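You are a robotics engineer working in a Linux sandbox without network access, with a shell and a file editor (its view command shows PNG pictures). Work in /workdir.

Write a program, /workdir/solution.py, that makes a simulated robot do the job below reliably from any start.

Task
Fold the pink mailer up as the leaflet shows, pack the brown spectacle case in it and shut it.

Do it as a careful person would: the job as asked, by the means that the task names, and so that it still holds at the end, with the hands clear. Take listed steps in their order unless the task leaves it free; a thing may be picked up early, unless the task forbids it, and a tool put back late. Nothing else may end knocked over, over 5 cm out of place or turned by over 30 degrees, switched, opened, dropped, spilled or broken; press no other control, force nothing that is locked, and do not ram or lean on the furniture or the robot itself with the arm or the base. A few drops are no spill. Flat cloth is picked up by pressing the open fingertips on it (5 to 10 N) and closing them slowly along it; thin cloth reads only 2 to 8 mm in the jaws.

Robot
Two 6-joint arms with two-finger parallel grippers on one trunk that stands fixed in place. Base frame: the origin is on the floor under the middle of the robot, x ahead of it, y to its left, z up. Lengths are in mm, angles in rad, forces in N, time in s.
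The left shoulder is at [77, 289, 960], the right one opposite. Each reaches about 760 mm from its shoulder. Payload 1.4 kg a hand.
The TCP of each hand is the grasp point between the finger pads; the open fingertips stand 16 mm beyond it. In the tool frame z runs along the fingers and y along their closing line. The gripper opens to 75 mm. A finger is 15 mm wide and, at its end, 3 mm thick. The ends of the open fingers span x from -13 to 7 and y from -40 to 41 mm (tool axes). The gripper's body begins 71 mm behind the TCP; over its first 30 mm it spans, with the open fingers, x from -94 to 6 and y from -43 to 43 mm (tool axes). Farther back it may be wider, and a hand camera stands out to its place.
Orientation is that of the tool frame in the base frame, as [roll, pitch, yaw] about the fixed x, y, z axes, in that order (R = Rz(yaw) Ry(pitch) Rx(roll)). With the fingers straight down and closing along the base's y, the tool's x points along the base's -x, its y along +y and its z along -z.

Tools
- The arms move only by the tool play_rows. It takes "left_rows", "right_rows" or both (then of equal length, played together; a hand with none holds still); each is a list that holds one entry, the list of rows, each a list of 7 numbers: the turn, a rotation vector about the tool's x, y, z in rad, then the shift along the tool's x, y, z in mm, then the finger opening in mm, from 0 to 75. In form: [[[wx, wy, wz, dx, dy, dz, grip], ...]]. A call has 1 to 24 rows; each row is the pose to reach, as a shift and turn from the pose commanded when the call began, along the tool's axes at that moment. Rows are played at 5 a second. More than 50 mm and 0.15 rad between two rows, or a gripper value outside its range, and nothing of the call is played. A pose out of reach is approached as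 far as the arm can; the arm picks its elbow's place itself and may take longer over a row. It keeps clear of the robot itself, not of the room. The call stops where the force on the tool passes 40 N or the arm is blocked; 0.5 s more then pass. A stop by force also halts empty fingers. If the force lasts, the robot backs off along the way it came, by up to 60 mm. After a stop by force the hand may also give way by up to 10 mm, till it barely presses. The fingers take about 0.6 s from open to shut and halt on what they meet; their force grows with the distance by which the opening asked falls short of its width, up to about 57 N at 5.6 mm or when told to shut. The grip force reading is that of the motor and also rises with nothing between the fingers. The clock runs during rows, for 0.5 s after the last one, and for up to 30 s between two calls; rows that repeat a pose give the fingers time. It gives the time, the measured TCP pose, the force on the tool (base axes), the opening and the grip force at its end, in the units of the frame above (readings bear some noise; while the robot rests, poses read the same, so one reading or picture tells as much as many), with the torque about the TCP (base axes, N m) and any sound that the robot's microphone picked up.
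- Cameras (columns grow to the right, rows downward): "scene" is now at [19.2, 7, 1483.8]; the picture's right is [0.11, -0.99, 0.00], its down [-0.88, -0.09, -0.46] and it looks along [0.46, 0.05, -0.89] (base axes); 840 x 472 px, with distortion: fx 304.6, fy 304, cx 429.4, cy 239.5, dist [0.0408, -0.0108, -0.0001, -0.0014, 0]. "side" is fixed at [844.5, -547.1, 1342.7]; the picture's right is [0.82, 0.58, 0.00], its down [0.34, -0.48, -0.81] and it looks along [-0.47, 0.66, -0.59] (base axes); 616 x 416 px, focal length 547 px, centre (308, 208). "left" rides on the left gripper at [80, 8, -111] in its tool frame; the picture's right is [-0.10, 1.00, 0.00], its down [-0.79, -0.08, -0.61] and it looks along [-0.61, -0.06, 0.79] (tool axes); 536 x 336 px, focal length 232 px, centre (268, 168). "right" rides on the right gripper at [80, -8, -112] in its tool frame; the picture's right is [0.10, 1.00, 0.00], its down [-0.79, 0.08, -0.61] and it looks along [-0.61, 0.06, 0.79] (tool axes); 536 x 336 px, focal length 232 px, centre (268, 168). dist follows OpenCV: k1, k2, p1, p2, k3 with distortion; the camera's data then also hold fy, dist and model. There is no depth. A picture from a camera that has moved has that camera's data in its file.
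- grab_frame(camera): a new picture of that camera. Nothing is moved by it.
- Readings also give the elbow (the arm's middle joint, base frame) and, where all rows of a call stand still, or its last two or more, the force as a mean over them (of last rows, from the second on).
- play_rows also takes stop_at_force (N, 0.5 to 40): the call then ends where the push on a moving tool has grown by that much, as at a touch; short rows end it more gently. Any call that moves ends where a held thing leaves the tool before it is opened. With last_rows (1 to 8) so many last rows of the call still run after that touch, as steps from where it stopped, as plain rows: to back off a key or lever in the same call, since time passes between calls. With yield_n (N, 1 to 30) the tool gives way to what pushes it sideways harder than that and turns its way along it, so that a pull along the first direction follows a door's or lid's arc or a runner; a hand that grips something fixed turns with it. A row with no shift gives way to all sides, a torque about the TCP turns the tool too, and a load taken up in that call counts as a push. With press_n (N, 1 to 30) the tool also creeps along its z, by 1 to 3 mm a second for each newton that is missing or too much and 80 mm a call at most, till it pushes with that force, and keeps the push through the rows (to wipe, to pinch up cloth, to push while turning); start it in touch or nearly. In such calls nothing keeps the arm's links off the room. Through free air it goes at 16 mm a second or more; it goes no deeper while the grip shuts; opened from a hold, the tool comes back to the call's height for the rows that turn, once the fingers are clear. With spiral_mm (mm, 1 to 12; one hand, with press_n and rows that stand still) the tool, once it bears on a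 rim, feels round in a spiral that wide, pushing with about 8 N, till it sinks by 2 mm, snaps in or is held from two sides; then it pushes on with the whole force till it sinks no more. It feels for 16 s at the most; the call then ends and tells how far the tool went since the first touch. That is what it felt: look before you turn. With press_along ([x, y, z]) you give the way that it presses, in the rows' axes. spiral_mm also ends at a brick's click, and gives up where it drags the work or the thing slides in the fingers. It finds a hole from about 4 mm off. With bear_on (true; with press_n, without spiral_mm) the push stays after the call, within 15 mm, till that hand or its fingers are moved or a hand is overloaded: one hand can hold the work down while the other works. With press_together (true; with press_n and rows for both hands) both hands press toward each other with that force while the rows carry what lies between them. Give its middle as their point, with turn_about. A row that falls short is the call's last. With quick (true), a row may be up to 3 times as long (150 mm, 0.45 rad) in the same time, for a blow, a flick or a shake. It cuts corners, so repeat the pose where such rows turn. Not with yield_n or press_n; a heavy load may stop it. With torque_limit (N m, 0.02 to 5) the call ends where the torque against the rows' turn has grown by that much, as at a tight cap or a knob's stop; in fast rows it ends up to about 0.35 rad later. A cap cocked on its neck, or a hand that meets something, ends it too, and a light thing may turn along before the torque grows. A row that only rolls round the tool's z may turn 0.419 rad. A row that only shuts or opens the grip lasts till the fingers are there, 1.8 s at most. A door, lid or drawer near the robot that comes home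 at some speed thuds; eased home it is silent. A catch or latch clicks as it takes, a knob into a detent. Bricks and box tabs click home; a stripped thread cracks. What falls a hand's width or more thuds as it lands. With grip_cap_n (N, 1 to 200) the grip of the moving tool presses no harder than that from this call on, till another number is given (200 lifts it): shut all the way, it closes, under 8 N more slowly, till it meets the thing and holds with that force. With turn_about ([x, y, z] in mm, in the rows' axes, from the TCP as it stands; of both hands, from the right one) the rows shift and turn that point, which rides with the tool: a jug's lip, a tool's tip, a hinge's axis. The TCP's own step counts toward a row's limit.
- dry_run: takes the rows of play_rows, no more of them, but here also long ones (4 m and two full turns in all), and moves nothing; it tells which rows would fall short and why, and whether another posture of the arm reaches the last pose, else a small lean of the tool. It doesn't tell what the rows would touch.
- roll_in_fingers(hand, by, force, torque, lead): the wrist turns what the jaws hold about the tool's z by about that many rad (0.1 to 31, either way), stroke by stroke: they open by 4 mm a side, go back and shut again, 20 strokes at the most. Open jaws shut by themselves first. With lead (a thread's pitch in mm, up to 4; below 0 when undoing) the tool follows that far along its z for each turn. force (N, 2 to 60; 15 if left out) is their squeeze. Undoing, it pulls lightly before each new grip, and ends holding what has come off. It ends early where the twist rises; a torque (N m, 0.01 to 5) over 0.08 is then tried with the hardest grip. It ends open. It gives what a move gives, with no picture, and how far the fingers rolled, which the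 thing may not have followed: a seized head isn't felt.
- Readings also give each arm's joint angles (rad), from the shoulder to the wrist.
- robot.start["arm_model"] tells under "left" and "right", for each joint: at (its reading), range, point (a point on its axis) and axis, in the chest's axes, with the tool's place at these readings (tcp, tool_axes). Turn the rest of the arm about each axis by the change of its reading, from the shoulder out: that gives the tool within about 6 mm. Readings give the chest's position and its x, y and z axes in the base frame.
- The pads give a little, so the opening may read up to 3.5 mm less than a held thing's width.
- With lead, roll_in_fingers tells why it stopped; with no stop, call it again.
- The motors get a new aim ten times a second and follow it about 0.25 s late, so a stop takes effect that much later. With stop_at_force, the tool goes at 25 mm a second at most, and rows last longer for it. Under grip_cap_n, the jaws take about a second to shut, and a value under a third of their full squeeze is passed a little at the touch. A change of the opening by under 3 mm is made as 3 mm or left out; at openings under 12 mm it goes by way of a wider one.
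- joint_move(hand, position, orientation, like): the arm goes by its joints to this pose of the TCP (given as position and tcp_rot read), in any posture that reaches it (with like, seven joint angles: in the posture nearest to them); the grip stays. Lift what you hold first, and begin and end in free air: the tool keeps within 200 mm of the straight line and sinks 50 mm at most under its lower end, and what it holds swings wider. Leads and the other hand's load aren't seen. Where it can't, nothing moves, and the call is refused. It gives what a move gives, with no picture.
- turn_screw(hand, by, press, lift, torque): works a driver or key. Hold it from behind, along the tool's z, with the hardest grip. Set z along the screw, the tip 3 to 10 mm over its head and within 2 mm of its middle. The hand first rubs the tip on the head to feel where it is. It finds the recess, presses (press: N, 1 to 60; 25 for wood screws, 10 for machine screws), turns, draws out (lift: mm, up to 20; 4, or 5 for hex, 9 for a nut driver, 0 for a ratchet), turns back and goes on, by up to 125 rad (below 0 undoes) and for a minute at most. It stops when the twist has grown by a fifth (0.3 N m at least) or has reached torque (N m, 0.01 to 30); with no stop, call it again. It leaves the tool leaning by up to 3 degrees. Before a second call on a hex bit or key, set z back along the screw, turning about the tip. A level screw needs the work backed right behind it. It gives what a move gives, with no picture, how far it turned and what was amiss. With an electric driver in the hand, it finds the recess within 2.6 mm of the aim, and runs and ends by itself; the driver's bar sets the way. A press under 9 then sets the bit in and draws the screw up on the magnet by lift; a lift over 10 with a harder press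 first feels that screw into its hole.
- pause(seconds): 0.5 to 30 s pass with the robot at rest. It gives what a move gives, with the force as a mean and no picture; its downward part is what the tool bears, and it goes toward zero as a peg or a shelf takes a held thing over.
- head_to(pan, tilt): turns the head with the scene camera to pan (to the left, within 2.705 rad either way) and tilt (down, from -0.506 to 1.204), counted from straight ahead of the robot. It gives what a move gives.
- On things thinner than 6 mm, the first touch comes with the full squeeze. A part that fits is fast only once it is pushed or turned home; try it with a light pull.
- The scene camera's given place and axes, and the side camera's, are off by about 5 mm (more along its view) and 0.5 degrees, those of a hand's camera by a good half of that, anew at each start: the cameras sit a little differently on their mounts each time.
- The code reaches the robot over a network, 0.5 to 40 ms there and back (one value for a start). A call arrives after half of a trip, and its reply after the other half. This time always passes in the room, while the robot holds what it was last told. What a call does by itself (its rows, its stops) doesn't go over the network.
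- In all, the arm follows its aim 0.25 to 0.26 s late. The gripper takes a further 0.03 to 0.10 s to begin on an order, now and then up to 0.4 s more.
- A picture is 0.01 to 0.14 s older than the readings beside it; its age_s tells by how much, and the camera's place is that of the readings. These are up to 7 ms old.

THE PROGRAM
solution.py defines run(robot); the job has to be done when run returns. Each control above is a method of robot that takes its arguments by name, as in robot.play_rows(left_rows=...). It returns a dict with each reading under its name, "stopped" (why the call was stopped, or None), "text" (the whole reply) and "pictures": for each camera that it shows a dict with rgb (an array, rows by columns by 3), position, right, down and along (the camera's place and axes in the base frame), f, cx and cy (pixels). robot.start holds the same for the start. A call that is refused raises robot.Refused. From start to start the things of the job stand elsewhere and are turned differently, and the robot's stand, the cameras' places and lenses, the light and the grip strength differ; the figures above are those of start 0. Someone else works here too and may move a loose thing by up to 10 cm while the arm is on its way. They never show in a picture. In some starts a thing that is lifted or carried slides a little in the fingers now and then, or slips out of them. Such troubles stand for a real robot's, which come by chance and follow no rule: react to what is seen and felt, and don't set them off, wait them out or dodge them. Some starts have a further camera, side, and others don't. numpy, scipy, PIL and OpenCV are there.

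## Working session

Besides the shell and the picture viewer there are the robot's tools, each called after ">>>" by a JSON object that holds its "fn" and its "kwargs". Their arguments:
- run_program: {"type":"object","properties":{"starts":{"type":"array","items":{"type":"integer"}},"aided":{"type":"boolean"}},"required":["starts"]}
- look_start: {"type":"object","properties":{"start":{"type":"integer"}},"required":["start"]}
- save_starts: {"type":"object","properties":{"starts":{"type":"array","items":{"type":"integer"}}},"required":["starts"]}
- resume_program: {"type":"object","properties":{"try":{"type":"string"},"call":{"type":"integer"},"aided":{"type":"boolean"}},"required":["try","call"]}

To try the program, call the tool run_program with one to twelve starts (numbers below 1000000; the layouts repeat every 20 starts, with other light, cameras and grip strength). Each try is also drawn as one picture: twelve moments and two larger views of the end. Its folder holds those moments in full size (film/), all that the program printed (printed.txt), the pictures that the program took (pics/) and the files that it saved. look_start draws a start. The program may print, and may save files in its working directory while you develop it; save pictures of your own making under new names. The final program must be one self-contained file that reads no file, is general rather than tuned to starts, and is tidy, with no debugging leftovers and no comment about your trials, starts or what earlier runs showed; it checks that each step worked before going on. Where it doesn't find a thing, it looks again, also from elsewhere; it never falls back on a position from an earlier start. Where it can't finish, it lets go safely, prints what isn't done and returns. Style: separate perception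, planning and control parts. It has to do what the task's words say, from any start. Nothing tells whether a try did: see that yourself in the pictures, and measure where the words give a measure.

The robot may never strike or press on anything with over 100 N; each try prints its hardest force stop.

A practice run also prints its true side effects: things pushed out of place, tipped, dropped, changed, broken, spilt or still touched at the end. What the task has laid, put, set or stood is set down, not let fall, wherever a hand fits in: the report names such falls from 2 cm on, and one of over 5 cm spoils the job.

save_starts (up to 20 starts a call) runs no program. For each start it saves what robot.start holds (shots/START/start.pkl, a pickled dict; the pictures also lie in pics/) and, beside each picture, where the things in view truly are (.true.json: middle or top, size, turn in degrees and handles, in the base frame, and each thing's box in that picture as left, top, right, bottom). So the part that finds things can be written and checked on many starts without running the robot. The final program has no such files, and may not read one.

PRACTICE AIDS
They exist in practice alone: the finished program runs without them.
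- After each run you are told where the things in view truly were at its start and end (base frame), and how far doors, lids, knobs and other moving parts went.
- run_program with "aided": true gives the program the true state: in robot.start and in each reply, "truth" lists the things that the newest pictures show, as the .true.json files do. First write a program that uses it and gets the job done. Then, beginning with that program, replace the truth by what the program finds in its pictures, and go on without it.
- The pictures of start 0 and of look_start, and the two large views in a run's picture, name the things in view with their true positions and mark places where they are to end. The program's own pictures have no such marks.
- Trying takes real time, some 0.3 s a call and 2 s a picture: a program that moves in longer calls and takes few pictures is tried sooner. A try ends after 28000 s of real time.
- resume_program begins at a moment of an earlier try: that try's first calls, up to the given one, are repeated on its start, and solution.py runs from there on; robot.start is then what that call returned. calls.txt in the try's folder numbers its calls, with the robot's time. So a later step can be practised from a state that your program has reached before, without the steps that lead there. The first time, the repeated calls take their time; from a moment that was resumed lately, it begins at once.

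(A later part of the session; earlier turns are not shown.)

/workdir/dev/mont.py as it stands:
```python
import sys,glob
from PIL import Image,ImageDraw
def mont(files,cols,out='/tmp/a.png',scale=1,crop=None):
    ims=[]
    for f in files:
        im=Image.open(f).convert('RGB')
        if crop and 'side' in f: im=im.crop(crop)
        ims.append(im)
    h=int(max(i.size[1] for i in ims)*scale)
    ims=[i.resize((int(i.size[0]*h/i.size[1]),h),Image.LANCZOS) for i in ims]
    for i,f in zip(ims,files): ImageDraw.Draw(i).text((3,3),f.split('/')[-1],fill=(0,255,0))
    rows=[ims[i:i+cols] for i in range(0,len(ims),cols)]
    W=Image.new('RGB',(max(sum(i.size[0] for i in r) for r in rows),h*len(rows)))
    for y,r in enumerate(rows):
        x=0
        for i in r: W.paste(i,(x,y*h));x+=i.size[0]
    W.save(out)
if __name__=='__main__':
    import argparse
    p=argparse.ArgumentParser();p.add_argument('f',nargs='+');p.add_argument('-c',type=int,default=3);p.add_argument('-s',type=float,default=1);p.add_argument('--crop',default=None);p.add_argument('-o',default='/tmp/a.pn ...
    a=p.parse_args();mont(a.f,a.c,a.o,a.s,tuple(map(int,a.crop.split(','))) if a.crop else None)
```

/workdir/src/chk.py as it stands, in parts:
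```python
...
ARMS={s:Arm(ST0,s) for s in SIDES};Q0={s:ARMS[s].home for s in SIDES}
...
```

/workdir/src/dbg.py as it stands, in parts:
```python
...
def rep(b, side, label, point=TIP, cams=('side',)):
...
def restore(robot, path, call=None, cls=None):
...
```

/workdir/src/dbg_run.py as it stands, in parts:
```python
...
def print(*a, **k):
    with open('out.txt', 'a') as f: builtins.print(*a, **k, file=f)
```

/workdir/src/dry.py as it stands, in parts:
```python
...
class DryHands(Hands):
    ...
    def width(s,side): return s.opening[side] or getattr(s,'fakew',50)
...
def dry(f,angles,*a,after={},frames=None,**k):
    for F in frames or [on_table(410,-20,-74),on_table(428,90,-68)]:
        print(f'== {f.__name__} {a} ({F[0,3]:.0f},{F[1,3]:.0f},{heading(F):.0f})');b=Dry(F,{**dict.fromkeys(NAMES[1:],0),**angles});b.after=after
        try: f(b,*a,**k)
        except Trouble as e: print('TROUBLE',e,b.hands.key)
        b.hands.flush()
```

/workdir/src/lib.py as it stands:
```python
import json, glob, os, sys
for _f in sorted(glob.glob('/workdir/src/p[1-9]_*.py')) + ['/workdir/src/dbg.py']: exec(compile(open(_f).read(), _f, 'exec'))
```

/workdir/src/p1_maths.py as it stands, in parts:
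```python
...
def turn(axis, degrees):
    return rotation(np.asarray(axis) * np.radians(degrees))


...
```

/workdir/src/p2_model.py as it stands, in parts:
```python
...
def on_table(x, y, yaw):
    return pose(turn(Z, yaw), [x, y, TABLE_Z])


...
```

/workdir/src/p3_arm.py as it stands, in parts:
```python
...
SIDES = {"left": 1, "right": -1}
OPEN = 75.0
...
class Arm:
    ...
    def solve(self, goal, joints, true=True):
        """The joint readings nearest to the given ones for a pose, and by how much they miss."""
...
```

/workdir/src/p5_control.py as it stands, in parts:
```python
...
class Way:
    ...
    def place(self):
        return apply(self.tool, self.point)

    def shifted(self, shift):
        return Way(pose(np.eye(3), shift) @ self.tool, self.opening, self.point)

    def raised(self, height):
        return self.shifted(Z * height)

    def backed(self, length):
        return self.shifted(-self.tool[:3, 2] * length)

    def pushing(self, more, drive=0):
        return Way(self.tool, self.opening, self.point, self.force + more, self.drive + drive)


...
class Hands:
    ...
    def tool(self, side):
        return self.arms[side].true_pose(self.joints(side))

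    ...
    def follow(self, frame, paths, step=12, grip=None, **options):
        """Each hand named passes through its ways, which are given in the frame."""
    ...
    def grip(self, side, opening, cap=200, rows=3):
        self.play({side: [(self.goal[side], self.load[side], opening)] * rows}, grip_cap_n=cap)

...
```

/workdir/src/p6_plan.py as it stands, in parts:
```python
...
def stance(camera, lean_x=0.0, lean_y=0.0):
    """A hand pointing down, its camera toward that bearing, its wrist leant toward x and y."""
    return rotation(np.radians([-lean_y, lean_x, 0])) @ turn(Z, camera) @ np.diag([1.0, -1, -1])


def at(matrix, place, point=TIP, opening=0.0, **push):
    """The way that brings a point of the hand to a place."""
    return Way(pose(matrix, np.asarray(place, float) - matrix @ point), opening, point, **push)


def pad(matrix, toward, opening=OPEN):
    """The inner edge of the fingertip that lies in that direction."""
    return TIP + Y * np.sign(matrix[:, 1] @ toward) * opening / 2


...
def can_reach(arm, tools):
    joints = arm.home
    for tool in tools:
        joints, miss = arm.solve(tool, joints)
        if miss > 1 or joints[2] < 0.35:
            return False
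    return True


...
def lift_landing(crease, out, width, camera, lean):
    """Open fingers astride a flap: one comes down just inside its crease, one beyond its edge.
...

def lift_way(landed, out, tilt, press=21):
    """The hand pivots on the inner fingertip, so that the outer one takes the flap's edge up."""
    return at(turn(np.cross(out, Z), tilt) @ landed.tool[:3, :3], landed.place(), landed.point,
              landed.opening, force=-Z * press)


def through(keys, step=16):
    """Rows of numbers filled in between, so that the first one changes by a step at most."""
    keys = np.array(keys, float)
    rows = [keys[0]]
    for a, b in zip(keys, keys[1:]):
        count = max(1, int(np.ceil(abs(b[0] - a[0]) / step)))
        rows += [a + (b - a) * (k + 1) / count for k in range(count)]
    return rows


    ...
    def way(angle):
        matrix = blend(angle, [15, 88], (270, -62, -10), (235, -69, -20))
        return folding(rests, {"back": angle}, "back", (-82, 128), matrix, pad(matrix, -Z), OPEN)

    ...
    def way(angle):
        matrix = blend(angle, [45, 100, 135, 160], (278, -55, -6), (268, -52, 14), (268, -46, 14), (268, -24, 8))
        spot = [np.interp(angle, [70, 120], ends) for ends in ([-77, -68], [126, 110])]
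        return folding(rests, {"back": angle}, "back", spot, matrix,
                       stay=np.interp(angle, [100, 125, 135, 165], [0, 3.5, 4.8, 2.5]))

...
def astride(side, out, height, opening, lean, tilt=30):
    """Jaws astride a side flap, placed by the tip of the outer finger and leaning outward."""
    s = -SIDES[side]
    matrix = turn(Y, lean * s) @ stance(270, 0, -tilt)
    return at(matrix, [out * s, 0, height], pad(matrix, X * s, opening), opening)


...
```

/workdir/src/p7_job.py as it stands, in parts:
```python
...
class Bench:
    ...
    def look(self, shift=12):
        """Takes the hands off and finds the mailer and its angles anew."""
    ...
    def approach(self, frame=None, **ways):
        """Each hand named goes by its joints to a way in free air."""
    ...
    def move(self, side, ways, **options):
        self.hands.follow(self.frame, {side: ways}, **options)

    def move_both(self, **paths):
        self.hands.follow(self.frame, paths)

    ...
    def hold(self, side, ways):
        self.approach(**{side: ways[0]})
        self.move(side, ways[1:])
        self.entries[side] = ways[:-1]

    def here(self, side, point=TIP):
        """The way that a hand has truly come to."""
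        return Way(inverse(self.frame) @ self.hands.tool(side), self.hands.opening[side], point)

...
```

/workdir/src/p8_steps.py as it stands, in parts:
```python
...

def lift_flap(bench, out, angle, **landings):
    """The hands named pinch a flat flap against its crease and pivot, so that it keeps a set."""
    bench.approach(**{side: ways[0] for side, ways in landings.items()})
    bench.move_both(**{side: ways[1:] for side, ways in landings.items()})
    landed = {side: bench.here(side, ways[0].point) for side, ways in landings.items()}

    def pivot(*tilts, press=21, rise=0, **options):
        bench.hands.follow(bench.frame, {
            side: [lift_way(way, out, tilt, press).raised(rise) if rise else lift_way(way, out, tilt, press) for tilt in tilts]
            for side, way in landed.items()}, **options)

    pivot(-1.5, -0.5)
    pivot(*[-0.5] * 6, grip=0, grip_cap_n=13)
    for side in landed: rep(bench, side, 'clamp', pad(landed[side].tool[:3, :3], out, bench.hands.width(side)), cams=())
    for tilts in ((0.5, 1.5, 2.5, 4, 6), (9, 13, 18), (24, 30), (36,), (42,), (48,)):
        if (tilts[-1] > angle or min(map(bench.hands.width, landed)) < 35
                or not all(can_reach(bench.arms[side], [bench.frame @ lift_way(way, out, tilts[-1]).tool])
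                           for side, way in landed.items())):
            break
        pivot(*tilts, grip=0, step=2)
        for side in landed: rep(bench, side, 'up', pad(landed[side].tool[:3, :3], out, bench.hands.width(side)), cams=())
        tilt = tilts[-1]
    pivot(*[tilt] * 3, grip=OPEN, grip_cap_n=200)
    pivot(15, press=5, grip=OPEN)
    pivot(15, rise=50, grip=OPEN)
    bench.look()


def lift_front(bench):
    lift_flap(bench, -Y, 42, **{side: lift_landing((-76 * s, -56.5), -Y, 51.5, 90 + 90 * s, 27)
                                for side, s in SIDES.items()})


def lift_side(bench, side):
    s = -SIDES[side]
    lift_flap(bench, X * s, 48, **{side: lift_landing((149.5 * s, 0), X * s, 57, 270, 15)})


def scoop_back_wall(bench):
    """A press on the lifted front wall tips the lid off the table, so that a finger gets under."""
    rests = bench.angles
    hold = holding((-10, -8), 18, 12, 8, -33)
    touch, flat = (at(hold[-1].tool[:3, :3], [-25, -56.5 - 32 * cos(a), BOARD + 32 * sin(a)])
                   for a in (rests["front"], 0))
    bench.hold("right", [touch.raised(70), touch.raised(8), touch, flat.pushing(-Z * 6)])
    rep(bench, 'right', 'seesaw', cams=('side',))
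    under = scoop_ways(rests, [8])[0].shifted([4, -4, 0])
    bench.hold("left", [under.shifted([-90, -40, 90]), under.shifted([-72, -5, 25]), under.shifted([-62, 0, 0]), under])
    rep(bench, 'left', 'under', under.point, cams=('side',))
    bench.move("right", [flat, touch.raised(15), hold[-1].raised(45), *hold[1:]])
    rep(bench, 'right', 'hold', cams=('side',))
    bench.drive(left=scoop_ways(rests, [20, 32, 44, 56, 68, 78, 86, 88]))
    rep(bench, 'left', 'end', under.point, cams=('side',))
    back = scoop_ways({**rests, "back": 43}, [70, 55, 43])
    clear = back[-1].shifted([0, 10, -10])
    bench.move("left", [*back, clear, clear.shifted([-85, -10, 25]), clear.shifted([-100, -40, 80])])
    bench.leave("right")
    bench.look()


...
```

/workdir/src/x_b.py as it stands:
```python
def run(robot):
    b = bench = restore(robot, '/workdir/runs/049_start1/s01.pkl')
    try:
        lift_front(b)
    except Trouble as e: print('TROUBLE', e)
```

```bash
cd /workdir/src; cat > /tmp/g2.py <<'EOF'
exec(open('/workdir/src/chk.py').read())
for F in (on_table(435,95,-69),on_table(425,90,-70),on_table(420,-20,-70),on_table(425,90,-80),on_table(425,90,-60)):
  for side,s in SIDES.items():
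    for lean in (20,27,35,42):
        L=lift_landing((-76*s,-56.5),-Y,51.5,90+90*s,lean);w=L[-1];q=ARMS[side].home;ok=0
        for t in range(0,60,3):
            q,m=ARMS[side].solve(F@lift_way(w,-Y,t).tool,q)
            if m>1 or q[2]<.3:break
            ok=t
        print(side,lean,ok,end=' | ')
  print()
EOF
python3 /tmp/g2.py; sed -n 222,232p /workdir/runs/049_start6/calls.txt | cut -c1-150
```

```text
left 20 57 | left 27 57 | left 35 57 | left 42 57 | right 20 24 | right 27 27 | right 35 27 | right 42 30 | 
left 20 57 | left 27 57 | left 35 57 | left 42 57 | right 20 27 | right 27 27 | right 35 30 | right 42 33 | 
left 20 57 | left 27 57 | left 35 57 | left 42 57 | right 20 33 | right 27 33 | right 35 33 | right 42 33 | 
left 20 51 | left 27 51 | left 35 54 | left 42 57 | right 20 33 | right 27 36 | right 35 39 | right 42 42 | 
left 20 57 | left 27 57 | left 35 57 | left 42 57 | right 20 21 | right 27 21 | right 35 24 | right 42 24 | 
222 369.2 s grab_frame
223 369.3 s grab_frame
224 369.3 s grab_frame
225 369.3 s grab_frame
226 372.4 s play_rows
227 375.1 s play_rows
228 378.0 s play_rows
229 378.9 s play_rows
```

```bash
cd /workdir/src; python3 - <<'EOF'
s=open('p8_steps.py').read()
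a=s.index('def lift_flap'); b=s.index('def lift_front')
s=s[:a]+'''def lift_flap(bench, out, **landings):
    """The hands named pinch a flat flap against its crease and pivot, so that it keeps a set."""
    bench.approach(**{side: ways[0] for side, ways in landings.items()})
    bench.move_both(**{side: ways[1:] for side, ways in landings.items()})
    landed = {side: bench.here(side, ways[0].point) for side, ways in landings.items()}
    limits = {side: steepest_lift(bench.arms[side], bench.frame, way, out) for side, way in landed.items()}

    def pivot(tilts, opening, **options):
        bench.hands.follow(bench.frame, {
            side: [lift_way(way, out, min(tilt, limits[side]), opening if tilt <= limits[side] else OPEN)
                   for tilt in tilts] for side, way in landed.items()}, **options)

    pivot((-1.5, -0.5), None)
    pivot([-0.5] * 6, 0, grip_cap_n=13)
    for side in landed: rep(bench, side, 'clamp', pad(landed[side].tool[:3, :3], out, bench.hands.width(side)), cams=())
    for tilts in ((0.5, 1.5, 2.5, 4, 6), (9, 13, 18), (21, 24, 27), (30, 33, 36), (39, 42), (45, 48)):
        pivot(tilts, 0, step=2)
        for side in landed: rep(bench, side, 'up', pad(landed[side].tool[:3, :3], out, bench.hands.width(side)), cams=())
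        if min(map(bench.hands.width, landed)) < 35:
            break
    pivot([tilts[-1]] * 2, OPEN, grip_cap_n=200)
    eased = {side: lift_way(way, out, 15, OPEN, 5) for side, way in landed.items()}
    bench.move_both(**{side: [way, way.raised(50)] for side, way in eased.items()})
    bench.look()


'''+s[b:]
s=s.replace('lift_flap(bench, -Y, 42, ','lift_flap(bench, -Y, ').replace('lift_flap(bench, X * s, 48, ','lift_flap(bench, X * s, ')
open('p8_steps.py','w').write(s)
s=open('p6_plan.py').read()
a=s.index('def lift_way'); b=s.index('def through')
s=s[:a]+'''def lift_way(landed, out, tilt, opening, press=21):
    """The hand pivots on the inner fingertip, so that the outer one takes the flap's edge up."""
    return at(turn(np.cross(out, Z), tilt) @ landed.tool[:3, :3], landed.place(), landed.point,
              opening, force=-Z * press)


def steepest_lift(arm, frame, landed, out):
    return max(tilt for tilt in range(0, 49, 3)
               if tilt == 0 or can_reach(arm, [frame @ lift_way(landed, out, tilt, 0).tool]))


'''+s[b:]
s=s.replace("joints[2] < 0.35:\n            return False","joints[2] < 0.3:\n            return False")
open('p6_plan.py','w').write(s)
EOF
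./mk x_b.py
```

```text
(no output)
```

>>> {"fn": "resume_program", "kwargs": {"try": "049_start1", "call": 85, "aided": true}}

```text
start 1: the program ran to its end; ended at 182 s after 14 calls; force stops 0; side effects: none; picture: runs/052_start1/film.png
truly, at the start (base frame, mm): pink mailer middle [473.0, 84.0, 741.0], turned -68.0 degrees; brown spectacle case middle [722.0, -31.0, 756.0], turned -129.0 degrees; pink mailer inside top [477.0, 85.0, 743.0], turned -68.0 degrees; pink mailer left front ear middle [354.0, 165.0, 741.0], turned to -0.0 degrees (shut 90.0, open 0.0); pink mailer left outer wall middle [428.0, 199.0, 741.0], turned to -0.0 degrees (shut 90.0, open 0.0); pink mailer left wall top middle [417.0, 226.0, 741.0], turned to 0.0 degrees (shut 90.0, open 0.0); pink mailer left inner wall middle [407.0, 252.0, 741.0], turned to 0.0 degrees (shut 90.0, open 0.0); pink mailer front wall middle [397.0, 54.0, 741.0], turned to 0.0 degrees (shut 90.0, open 0.0); pink mailer left back ear middle [505.0, 225.0, 741.0], turned to 0.0 degrees (shut 90.0, open 0.0); pink mailer right front ear middle [442.0, -57.0, 741.0], turned to -0.0 degrees (shut 90.0, open 0.0); pink mailer back wall middle [550.0, 114.0, 741.0], turned to -0.0 degrees (shut 90.0, open 0.0); pink mailer left lid wing middle [587.0, 242.0, 741.0], turned to 0.0 degrees (shut 90.0, open 0.0); pink mailer right outer wall middle [519.0, -31.0, 741.0], turned to -0.0 degrees (shut 90.0, open 0.0); pink mailer right wall top middle [529.0, -58.0, 741.0], turned to 0.0 degrees (shut 90.0, open 0.0); pink mailer right inner wall middle [540.0, -85.0, 741.0], turned to 0.0 degrees (shut 90.0, open 0.0); pink mailer lid middle [624.0, 144.0, 741.0], turned to -0.0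 degrees (shut 90.0, open 0.0)
truly, at the end (base frame, mm): pink mailer middle [426.0, 83.0, 742.0], turned -70.0 degrees; brown spectacle case middle [722.0, -30.0, 756.0], turned -129.0 degrees; pink mailer inside top [430.0, 84.0, 743.0], turned -70.0 degrees; pink mailer right inner wall middle [488.0, -87.0, 742.0], turned to 0.0 degrees (shut 90.0, open 0.0); pink mailer right front ear middle [391.0, -57.0, 743.0], turned to 0.0 degrees (shut 90.0, open 0.0); pink mailer right wall top middle [478.0, -61.0, 742.0], turned to 0.0 degrees (shut 90.0, open 0.0); pink mailer right outer wall middle [468.0, -34.0, 742.0], turned to 0.0 degrees (shut 90.0, open 0.0); pink mailer left wall top middle [373.0, 226.0, 742.0], turned to -0.0 degrees (shut 90.0, open 0.0); pink mailer left inner wall middle [364.0, 253.0, 742.0], turned to 0.0 degrees (shut 90.0, open 0.0); pink mailer left front ear middle [309.0, 167.0, 743.0], turned to 0.0 degrees (shut 90.0, open 0.0); pink mailer left outer wall middle [383.0, 199.0, 742.0], turned to 0.1 degrees (shut 90.0, open 0.0); pink mailer right back ear middle [543.0, -2.0, 742.0], turned to 0.0 degrees (shut 90.0, open 0.0); pink mailer left back ear middle [461.0, 223.0, 742.0], turned to 0.1 degrees (shut 90.0, open 0.0); pink mailer front wall middle [349.0, 55.0, 743.0], turned to 4.3 degrees (shut 90.0, open 0.0); pink mailer back wall middle [503.0, 111.0, 742.0], turned to 0.0 degrees (shut 90.0, open 0.0); pink mailer right lid wing middle [616.0, 40.0, 742.0], turned to 0.0 degrees (shut 90.0, open 0.0)
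truly, parts that move: pink mailer left front ear turns from 90 (shut) to 0 (open) degrees: -0 at the start, -0 to -0 on the way, 0 at the end; pink mailer left outer wall turns from 90 (shut) to 0 (open) degrees: -0 at the start, -0 to 0.1 on the way, 0.1 at the end; pink mailer left wall top turns from 90 (shut) to 0 (open) degrees: 0 at the start, 0 to 0 on the way, -0 at the end; pink mailer left inner wall turns from 90 (shut) to 0 (open) degrees: 0 at the start, 0 to 0 on the way, 0 at the end; pink mailer front wall turns from 90 (shut) to 0 (open) degrees: 0 at the start, 0 to 20.5 on the way, 4.3 at the end; pink mailer left back ear turns from 90 (shut) to 0 (open) degrees: 0 at the start, 0 to 0.1 on the way, 0.1 at the end; pink mailer right front ear turns from 90 (shut) to 0 (open) degrees: -0 at the start, -0 to -0 on the way, 0 at the end; pink mailer back wall turns from 90 (shut) to 0 (open) degrees: -0 at the start, -0 to -0 on the way, 0 at the end
```

```bash
/workdir/last
```

```text
/workdir/runs/052_start1
clamp   l t166 tip [ -84. -115.   -2.] err [-3. -2. -1.] rot 2 f [-1. -0. 23.] w67/10N box [-0.  0. -1.] 
clamp   r t166 tip [  82. -115.   -6.] err [ 2. -2. -1.] rot 1 f [ 0. -1. 24.] w66/9N box [-0.  0. -1.] 
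up      l t168 tip [ -83. -111.    6.] err [-2.  1. -1.] rot 1 f [-1. -1. 24.] w67/10N box [-0.  0. -1.] front=6
up      r t168 tip [  81. -111.    2.] err [ 1.  1. -1.] rot 1 f [-1. -3. 23.] w64/10N box [-0.  0. -1.] front=6
up      l t171 tip [ -82. -106.   19.] err [-1. -2. -1.] rot 1 f [ 1.  1. 18.] w54/6N box [-0.  0. -1.] front=20
up      r t171 tip [  80. -107.   16.] err [ 0.  3. -2.] rot 1 f [-1. -4. 22.] w62/8N box [-0.  0. -1.] front=20
up      l t175 tip [-84. -65.   3.] err [ -3.  11. -15.] rot 3 f [ 1.  1. 13.] w0/44N box [-0. -1. -3.] front=4
up      r t175 tip [  79. -117.   29.] err [-0. -4.  3.] rot 1 f [-1. -1. 22.] w74/0N box [-0. -1. -3.] front=4
LOOK2 call 99 t182 at 434,84,-69 moved [-1.  0. -2.] vs [1. 0. 1.] 0.90 front=4
```

```bash
cd /workdir/src; python3 - <<'EOF'
s=open('p8_steps.py').read()
a=s.index('def lift_flap'); b=s.index('def scoop_back_wall')
s=s[:a]+'''def lift_side_flap(bench, side):
    """Pinches the flat inner wall against its crease and pivots, so that it keeps a set."""
    out = X * -SIDES[side]
    landing = lift_landing(out[:2] * 149.5, out, 57, 270, 15)
    bench.hold(side, landing)
    landed = bench.here(side, landing[0].point)
    bench.move(side, [lift_way(landed, out, tilt) for tilt in (-1.5, -0.5)])
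    bench.hands.grip(side, 0, 13, 6)
    for tilts in ((0.5, 1.5, 2.5, 4, 6), (9, 13, 18), (24, 30), (36,), (42,), (48,)):
        ways = [lift_way(landed, out, tilt) for tilt in tilts]
        if bench.hands.width(side) < 35 or not can_reach(bench.arms[side], [bench.frame @ ways[-1].tool]):
            break
        bench.move(side, ways, grip=0, step=2)
    rep(bench, side, 'up', cams=())
    bench.hands.grip(side, OPEN)
    bench.move(side, [lift_way(landed, out, 15, 5), lift_way(landed, out, 15, 0).raised(50)], grip=OPEN)
    bench.look()


def lift_front_wall(bench):
    """The left hand tilts the blank by its flap, so that the right one can take the front wall."""
    outside, under = (astride("left", out, 7, 36, 42, 5) for out in (220, 194))
    bench.hold("left", [outside.raised(90), outside.raised(12), outside, under])
    bench.hands.grip("left", 0, 15, 4)
    rep(bench, 'left', 'clamp', under.point)
    lifted = astride("left", 186, 92, 36, 42, 11)
    bench.move("left", [lifted], grip=0)
    rep(bench, 'left', 'lifted', under.point)
    scoop = front_pinch_way()
    before = scoop.shifted(-Y * 32)
    bench.hold("right", [before.shifted([30, 0, 80]), before.raised(10), before, scoop])
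    rep(bench, 'right', 'under', scoop.point)
    bench.move("left", [under.raised(8)], grip=0)
    bench.hands.grip("left", 36)
    bench.move("left", [outside.shifted([-10, 0, 4]), outside.shifted([-20, 0, 60])])
    rep(bench, 'right', 'dropped', scoop.point)
    bench.hands.grip("right", 0, 30, 4)
    rep(bench, 'right', 'clamp')
    bench.move("right", [scoop.shifted([0, 0, -6]).pushing(-Z * 4)], grip=0)
    rep(bench, 'right', 'press')
    here = bench.here("right")
    bench.move("right", [here.shifted([0, -5, 0])], grip=50)
    bench.move("right", [here.shifted([0, -12, -6]).backed(45), here.shifted([20, 0, 90])], grip=50)
    bench.look()


'''+s[b:]
open('p8_steps.py','w').write(s)
s=open('p6_plan.py').read()
a=s.index('def lift_way'); b=s.index('def through')
s=s[:a]+'''def lift_way(landed, out, tilt, press=21):
    """The hand pivots on the inner fingertip, so that the outer one takes the flap's edge up."""
    return at(turn(np.cross(out, Z), tilt) @ landed.tool[:3, :3], landed.place(), landed.point,
              landed.opening, force=-Z * press)


def front_pinch_way():
    """Open jaws, the lower one under the edge of the front wall."""
    matrix = turn(X, 42) @ stance(0, 28)
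    return at(matrix, [40, -92, 6], pad(matrix, -Y), OPEN)


'''+s[b:]
open('p6_plan.py','w').write(s)
EOF
cat > /tmp/g1.py <<'EOF'
exec(open('/workdir/src/dry.py').read())
dry(lift_front_wall,{'left inner':19},frames=[on_table(415,-20,-74),on_table(435,-20,-66),on_table(415,90,-68),on_table(435,95,-72)])
EOF
python3 /tmp/g1.py
```

```text
== lift_front_wall () (415,-20,-74)
  lift_front_wall:78 n40 rlim=3@1 llim=9@13 l:LI=-2@40
  lift_front_wall:79 n4 l:LI=5@1
  lift_front_wall:86 n26 rlim=7@20 rbeam=7@24
  lift_front_wall:89 n3 l:LI=-2@1
  lift_front_wall:90 n9 l:LI=0@1
  lift_front_wall:92 n4 rbeam=18@1
  lift_front_wall:94 n4 rbeam=14@4
  lift_front_wall:97 n2 rbeam=10@2
  lift_front_wall:98 n11 rlim=6@5 rbeam=11@1
  lift_front_wall:99 n24 llim=5@24 rlim=3@24
== lift_front_wall () (435,-20,-66)
  lift_front_wall:78 n40 rlim=10@10 llim=8@11 l:LI=-2@40
  lift_front_wall:79 n4 l:LI=5@1
  lift_front_wall:89 n3 l:LI=-2@1
  lift_front_wall:90 n9 lbeam=17@3 l:LI=0@1
  lift_front_wall:99 n21 llim=5@21
== lift_front_wall () (415,90,-68)
  lift_front_wall:78 n37 rlim=10@12 lbeam=6@34 l:LI=-2@37
  lift_front_wall:79 n4 lbeam=16@1 l:LI=5@1
  lift_front_wall:82 n8 lbeam=17@1
  lift_front_wall:86 n28 rbeam=16@26
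  lift_front_wall:88 n7 lbeam=17@7
  lift_front_wall:89 n3 lbeam=17@1 l:LI=-2@1
  lift_front_wall:90 n9 lbeam=7@3 l:LI=0@1
  lift_front_wall:99 n19 llim=9@19
== lift_front_wall () (435,95,-72)
  lift_front_wall:78 n35 rlim=10@13 llim=11@14 l:LI=-2@35
  lift_front_wall:79 n4 l:LI=5@1
  lift_front_wall:89 n3 l:LI=-2@1
  lift_front_wall:90 n9 l:LI=0@1
  lift_front_wall:99 n19 llim=8@19
```

```bash
cd /workdir/src; sed -i 's/astride("left", out, 7, 36, 42, 5) for out in (220, 194)/astride("left", out, 7, 36, 42, 2) for out in (220, 194)/; s/astride("left", 186, 92, 36, 42, 11)/astride("left", 186, 92, 36, 42, -4)/' p8_steps.py; cat > x_b.py <<'EOF'
def run(robot):
    b = bench = restore(robot, '/workdir/runs/049_start1/s07.pkl')
    try:
        lift_front_wall(b)
    except Trouble as e: print('TROUBLE', e)
EOF
./mk x_b.py
```

```text
(no output)
```

>>> {"fn": "resume_program", "kwargs": {"try": "049_start1", "call": 215, "aided": true}}

```text
start 1: the program ran to its end; ended at 403 s after 25 calls; force stops 0; side effects: none; picture: runs/053_start1/film.png
truly, at the start (base frame, mm): pink mailer middle [473.0, 84.0, 741.0], turned -68.0 degrees; brown spectacle case middle [722.0, -31.0, 756.0], turned -129.0 degrees; pink mailer inside top [477.0, 85.0, 743.0], turned -68.0 degrees; pink mailer left front ear middle [354.0, 165.0, 741.0], turned to -0.0 degrees (shut 90.0, open 0.0); pink mailer left outer wall middle [428.0, 199.0, 741.0], turned to -0.0 degrees (shut 90.0, open 0.0); pink mailer left wall top middle [417.0, 226.0, 741.0], turned to 0.0 degrees (shut 90.0, open 0.0); pink mailer left inner wall middle [407.0, 252.0, 741.0], turned to 0.0 degrees (shut 90.0, open 0.0); pink mailer front wall middle [397.0, 54.0, 741.0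], turned to 0.0 degrees (shut 90.0, open 0.0); pink mailer left back ear middle [505.0, 225.0, 741.0], turned to 0.0 degrees (shut 90.0, open 0.0); pink mailer right front ear middle [442.0, -57.0, 741.0], turned to -0.0 degrees (shut 90.0, open 0.0); pink mailer back wall middle [550.0, 114.0, 741.0], turned to -0.0 degrees (shut 90.0, open 0.0); pink mailer left lid wing middle [587.0, 242.0, 741.0], turned to 0.0 degrees (shut 90.0, open 0.0); pink mailer right outer wall middle [519.0, -31.0, 741.0], turned to -0.0 degrees (shut 90.0, open 0.0); pink mailer right wall top middle [529.0, -58.0, 741.0], turned to 0.0 degrees (shut 90.0, open 0.0); pink mailer right inner wall middle [540.0, -85.0, 741.0], turned to 0.0 degrees (shut 90.0, open 0.0); pink mailer lid middle [624.0, 144.0, 741.0], turned to -0.0 degrees (shut 90.0, open 0.0)
truly, at the end (base frame, mm): pink mailer middle [415.0, 73.0, 742.0], turned -66.0 degrees; brown spectacle case middle [722.0, -30.0, 756.0], turned -129.0 degrees; pink mailer inside top [418.0, 75.0, 743.0], turned -66.0 degrees; pink mailer right inner wall middle [488.0, -90.0, 751.0], turned to 19.8 degrees (shut 90.0, open 0.0); pink mailer right front ear middle [390.0, -69.0, 742.0], turned to 1.3 degrees (shut 90.0, open 0.0); pink mailer right wall top middle [477.0, -66.0, 742.0], turned to -0.0 degrees (shut 90.0, open 0.0); pink mailer right outer wall middle [466.0, -40.0, 742.0], turned to 0.8 degrees (shut 90.0, open 0.0); pink mailer left inner wall middle [341.0, 236.0, 754.0], turned to 21.4 degrees (shut 90.0, open 0.0); pink mailer left wall top middle [352.0, 213.0, 744.0], turned to 1.2 degrees (shut 90.0, open 0.0); pink mailer left outer wall middle [364.0, 186.0, 742.0], turned to 2.2 degrees (shut 90.0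, open 0.0); pink mailer left front ear middle [292.0, 149.0, 742.0], turned to 0.1 degrees (shut 90.0, open 0.0); pink mailer right back ear middle [537.0, -2.0, 742.0], turned to 1.2 degrees (shut 90.0, open 0.0); pink mailer front wall middle [340.0, 40.0, 742.0], turned to -0.0 degrees (shut 90.0, open 0.0); pink mailer left back ear middle [439.0, 216.0, 742.0], turned to 0.1 degrees (shut 90.0, open 0.0); pink mailer back wall middle [490.0, 107.0, 742.0], turned to -0.0 degrees (shut 90.0, open 0.0); pink mailer left lid wing middle [521.0, 237.0, 742.0], turned to 0.0 degrees (shut 90.0, open 0.0)
truly, parts that move: pink mailer left front ear turns from 90 (shut) to 0 (open) degrees: -0 at the start, -0 to 0.1 on the way, 0.1 at the end; pink mailer left outer wall turns from 90 (shut) to 0 (open) degrees: -0 at the start, -0.1 to 15.6 on the way, 2.2 at the end; pink mailer left wall top turns from 90 (shut) to 0 (open) degrees: 0 at the start, -0.1 to 10.6 on the way, 1.2 at the end; pink mailer left inner wall turns from 90 (shut) to 0 (open) degrees: 0 at the start, -0.1 to 49.6 on the way, 21.4 at the end; pink mailer front wall turns from 90 (shut) to 0 (open) degrees: 0 at the start, -9.3 to 9 on the way, -0 at the end; pink mailer left back ear turns from 90 (shut) to 0 (open) degrees: 0 at the start, 0 to 0.1 on the way, 0.1 at the end; pink mailer right front ear turns from 90 (shut) to 0 (open) degrees: -0 at the start, -0 to 3.7 on the way, 1.3 at the end; pink mailer back wall turns from 90 (shut) to 0 (open) degrees: -0 at the start, -0 to 0.4 on the way, -0 at the end
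```

```bash
/workdir/last
```

```text
/workdir/runs/053_start1
clamp   l t373 tip [-192.   -1.    9.] err [ 2. -1.  2.] rot 1 f [-1.  0.  1.] w4/16N box [-1. 15. -2.] LI=29 LT=3 RI=20
lifted  l t376 tip [-185.    2.   92.] err [1. 2. 0.] rot 1 f [ 0. -2. -1.] w2/15N box [ -5.   8. -15.] LI=26 LT=4 LO=4 RI=20
under   r t382 tip [ 42. -97.   5.] err [ 2. -5. -1.] rot 1 f [ 3. -8.  9.] w75/0N box [-2.  2.  9.] LI=24 LT=4 LO=16 front=-9 RFE=4 lid=45 RI=20
dropped r t389 tip [ 42. -96.   3.] err [ 2. -4. -3.] rot 1 f [ 1. -2.  1.] w75/0N box [2. 6. 8.] LI=21 LO=2 RI=20
clamp   r t393 tip [ 40. -65.  28.] err [-0. -1. -3.] rot 1 f [-0. -1. -1.] w0/42N box [2. 6. 8.] LI=21 LO=2 RI=20
press   r t394 tip [ 47. -80.   5.] err [  7. -16. -20.] rot 4 f [ 0. -1.  1.] w0/42N box [2. 6. 8.] LI=21 LO=2 RI=20
LOOK8 call 240 t403 at 422,75,-65 moved [3. 7. 5.] vs [ 1. -0.  0.] 0.90 LI=21 LO=2 RI=20
```

```bash
cd /workdir; ls runs/053_start1/pics | head -30; python3 dev/mont.py $(ls runs/053_start1/pics/*side.png | head -6) -c 3 -s 1.2 --crop 130,0,560,330
```

```text
256_side.json
256_side.png
262_side.json
262_side.png
264_side.json
264_side.png
267_side.json
267_side.png
271_side.json
271_side.png
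273_side.json
273_side.png
276_side.json
276_side.png
280_left.json
280_left.png
281_right.json
281_right.png
282_scene.json
282_scene.png
283_side.json
283_side.png
```

View /tmp/a.png

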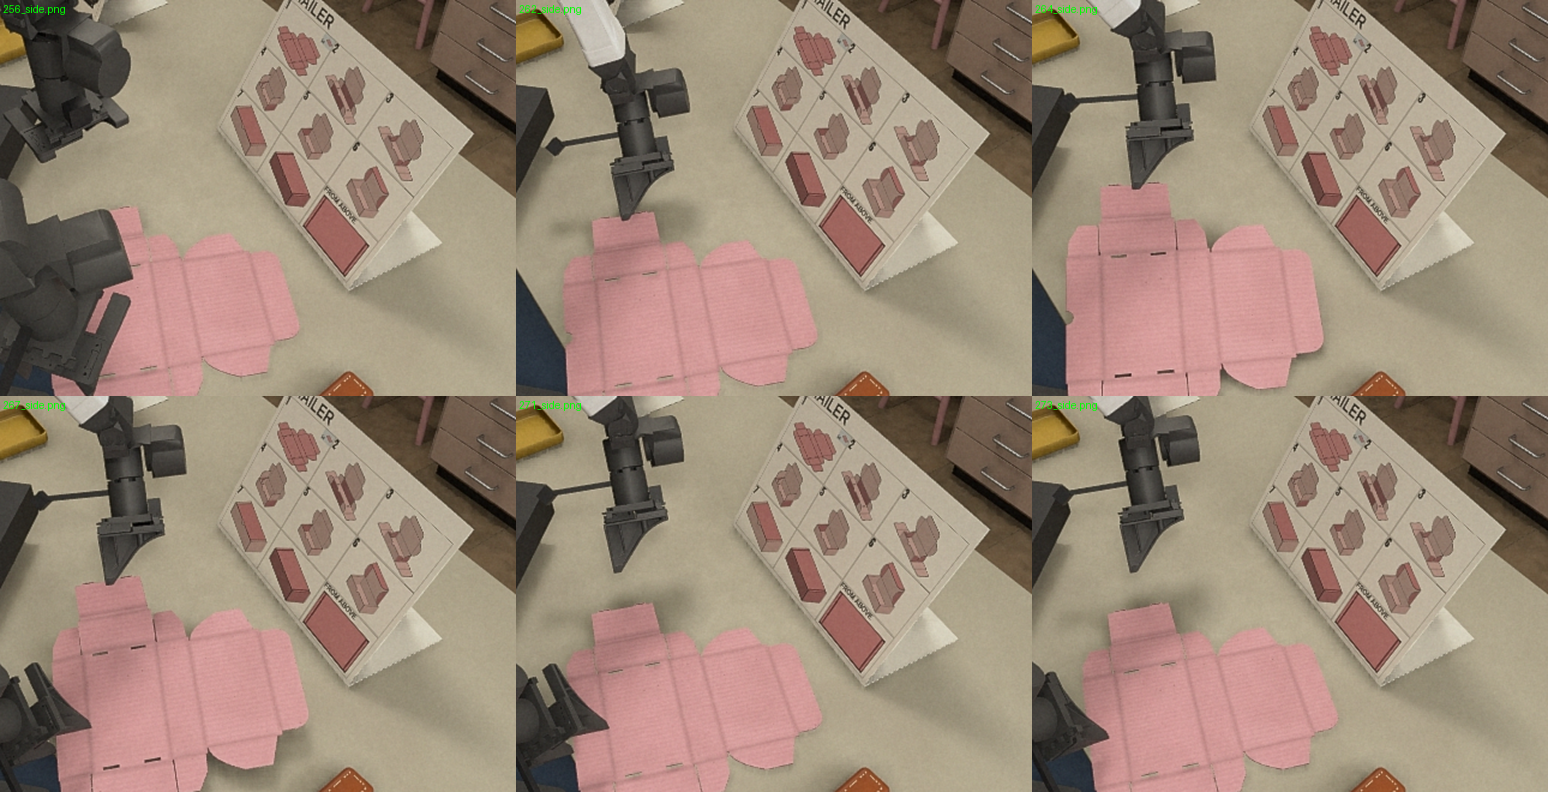

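```bash
cd /workdir/src; python3 - <<'EOF'
s=open('p8_steps.py').read()
s=s.replace('''lifted = astride("left", 186, 92, 36, 42, -4)''','''lifted = at(turn(X, -6) @ under.tool[:3, :3], [-194, 0, 92], under.point)''')
s=s.replace("before = scoop.shifted(-Y * 32)","before = scoop.shifted(-Y * 42)")
s=s.replace("[before.shifted([30, 0, 80]), before.raised(10), before, scoop]","[before.shifted([40, 10, 110]), before.raised(40), before, scoop]")
open('p8_steps.py','w').write(s)
EOF
./mk x_b.py; python3 /tmp/g1.py | grep -v 'l:LI'
```

```text
== lift_front_wall () (415,-20,-74)
  lift_front_wall:86 n29 rlim=5@25 rbeam=2@25
  lift_front_wall:92 n4 rbeam=18@1
  lift_front_wall:94 n4 rbeam=14@4
  lift_front_wall:97 n2 rbeam=10@2
  lift_front_wall:98 n11 rlim=6@5 rbeam=11@1
  lift_front_wall:99 n24 llim=5@24 rlim=3@24
== lift_front_wall () (435,-20,-66)
  lift_front_wall:86 n27 rlim=11@23
  lift_front_wall:99 n21 llim=5@21
== lift_front_wall () (415,90,-68)
  lift_front_wall:86 n32 rbeam=4@28
  lift_front_wall:99 n19 llim=9@19
== lift_front_wall () (435,95,-72)
  lift_front_wall:86 n32 rbeam=9@28
  lift_front_wall:99 n19 llim=8@19
```

>>> {"fn": "resume_program", "kwargs": {"try": "049_start1", "call": 215, "aided": true}}

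```text
start 1: the program ran to its end; ended at 403 s after 25 calls; force stops 0; side effects: none; picture: runs/054_start1/film.png
truly, at the start (base frame, mm): pink mailer middle [473.0, 84.0, 741.0], turned -68.0 degrees; brown spectacle case middle [722.0, -31.0, 756.0], turned -129.0 degrees; pink mailer inside top [477.0, 85.0, 743.0], turned -68.0 degrees; pink mailer left front ear middle [354.0, 165.0, 741.0], turned to -0.0 degrees (shut 90.0, open 0.0); pink mailer left outer wall middle [428.0, 199.0, 741.0], turned to -0.0 degrees (shut 90.0, open 0.0); pink mailer left wall top middle [417.0, 226.0, 741.0], turned to 0.0 degrees (shut 90.0, open 0.0); pink mailer left inner wall middle [407.0, 252.0, 741.0], turned to 0.0 degrees (shut 90.0, open 0.0); pink mailer front wall middle [397.0, 54.0, 741.0], turned to 0.0 degrees (shut 90.0, open 0.0); pink mailer left back ear middle [505.0, 225.0, 741.0], turned to 0.0 degrees (shut 90.0, open 0.0); pink mailer right front ear middle [442.0, -57.0, 741.0], turned to -0.0 degrees (shut 90.0, open 0.0); pink mailer back wall middle [550.0, 114.0, 741.0], turned to -0.0 degrees (shut 90.0, open 0.0); pink mailer left lid wing middle [587.0, 242.0, 741.0], turned to 0.0 degrees (shut 90.0, open 0.0); pink mailer right outer wall middle [519.0, -31.0, 741.0], turned to -0.0 degrees (shut 90.0, open 0.0); pink mailer right wall top middle [529.0, -58.0, 741.0], turned to 0.0 degrees (shut 90.0, open 0.0); pink mailer right inner wall middle [540.0, -85.0, 741.0], turned to 0.0 degrees (shut 90.0, open 0.0); pink mailer lid middle [624.0, 144.0, 741.0], turned to -0.0 degrees (shut 90.0, open 0.0)
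truly, at the end (base frame, mm): pink mailer middle [429.0, 76.0, 742.0], turned -68.0 degrees; brown spectacle case middle [722.0, -30.0, 756.0], turned -129.0 degrees; pink mailer inside top [432.0, 77.0, 743.0], turned -68.0 degrees; pink mailer right front ear middle [399.0, -65.0, 742.0], turned to 0.0 degrees (shut 90.0, open 0.0); pink mailer right inner wall middle [497.0, -90.0, 750.0], turned to 19.8 degrees (shut 90.0, open 0.0); pink mailer right wall top middle [487.0, -66.0, 742.0], turned to -0.0 degrees (shut 90.0, open 0.0); pink mailer right outer wall middle [476.0, -39.0, 742.0], turned to 0.0 degrees (shut 90.0, open 0.0); pink mailer left inner wall middle [361.0, 242.0, 751.0], turned to 20.9 degrees (shut 90.0, open 0.0); pink mailer left wall top middle [371.0, 217.0, 742.0], turned to 0.7 degrees (shut 90.0, open 0.0); pink mailer left front ear middle [309.0, 156.0, 742.0], turned to 1.2 degrees (shut 90.0, open 0.0); pink mailer left outer wall middle [382.0, 191.0, 742.0], turned to 0.2 degrees (shut 90.0, open 0.0); pink mailer front wall middle [353.0, 45.0, 742.0], turned to -0.1 degrees (shut 90.0, open 0.0); pink mailer right back ear middle [549.0, -4.0, 742.0], turned to 0.1 degrees (shut 90.0, open 0.0); pink mailer left back ear middle [458.0, 217.0, 742.0], turned to 1.0 degrees (shut 90.0, open 0.0); pink mailer back wall middle [505.0, 107.0, 742.0], turned to 0.0 degrees (shut 90.0, open 0.0); pink mailer left lid wing middle [541.0, 236.0, 742.0], turned to 1.3 degrees (shut 90.0, open 0.0)
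truly, parts that move: pink mailer left front ear turns from 90 (shut) to 0 (open) degrees: -0 at the start, -0 to 2 on the way, 1.2 at the end; pink mailer left outer wall turns from 90 (shut) to 0 (open) degrees: -0 at the start, -0 to 4 on the way, 0.2 at the end; pink mailer left wall top turns from 90 (shut) to 0 (open) degrees: 0 at the start, -0.1 to 6.5 on the way, 0.7 at the end; pink mailer left inner wall turns from 90 (shut) to 0 (open) degrees: 0 at the start, 0 to 40.2 on the way, 20.9 at the end; pink mailer front wall turns from 90 (shut) to 0 (open) degrees: 0 at the start, -0.1 to 1.1 on the way, -0.1 at the end; pink mailer left back ear turns from 90 (shut) to 0 (open) degrees: 0 at the start, 0 to 3 on the way, 1 at the end; pink mailer right front ear turns from 90 (shut) to 0 (open) degrees: -0 at the start, -0 to -0 on the way, 0 at the end; pink mailer back wall turns from 90 (shut) to 0 (open) degrees: -0 at the start, -0 to 1.4 on the way, 0 at the end
```

```bash
/workdir/last
```

```text
/workdir/runs/054_start1
clamp   l t373 tip [-191.    0.   12.] err [3. 0. 5.] rot 1 f [-1.  1.  2.] w4/19N box [-1. 13. -2.] LI=32 LT=3 RI=20
lifted  l t375 tip [-192.    1.   93.] err [2. 1. 1.] rot 1 f [-0. -0. -2.] w2/13N box [-2.  4. -6.] LI=27 LT=4 LO=4 RI=20
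under   r t383 tip [ 39. -91.   5.] err [-1.  1. -1.] rot 0 f [-0. -1. -0.] w75/0N box [-2.  4. -6.] LI=27 LT=4 LO=4 lid=40 RI=20
dropped r t388 tip [ 40. -93.   4.] err [-0. -1. -2.] rot 0 f [ 0. -1.  0.] w75/0N box [ 0. 10.  8.] LI=21 lid=-3 RI=20
clamp   r t393 tip [ 40. -65.  29.] err [-0. -0. -2.] rot 0 f [ 1. -1.  1.] w0/12N box [ 0. 10. 20.] LI=21 RI=20
press   r t394 tip [ 46. -78.   7.] err [  6. -14. -18.] rot 4 f [0. 1. 1.] w0/12N box [ 0. 10. 20.] LI=21 RI=20
LOOK8 call 240 t402 at 435,77,-67 moved [ 1. 10. 18.] vs [ 1. -0. -1.] 0.92 LI=21 RI=20
```

```bash
cd /workdir; python3 dev/mont.py $(ls runs/054_start1/pics/*side.png | sed -n 3,6p) -c 2 -s 2 --crop 130,100,480,380
```

```text
(no output)
```

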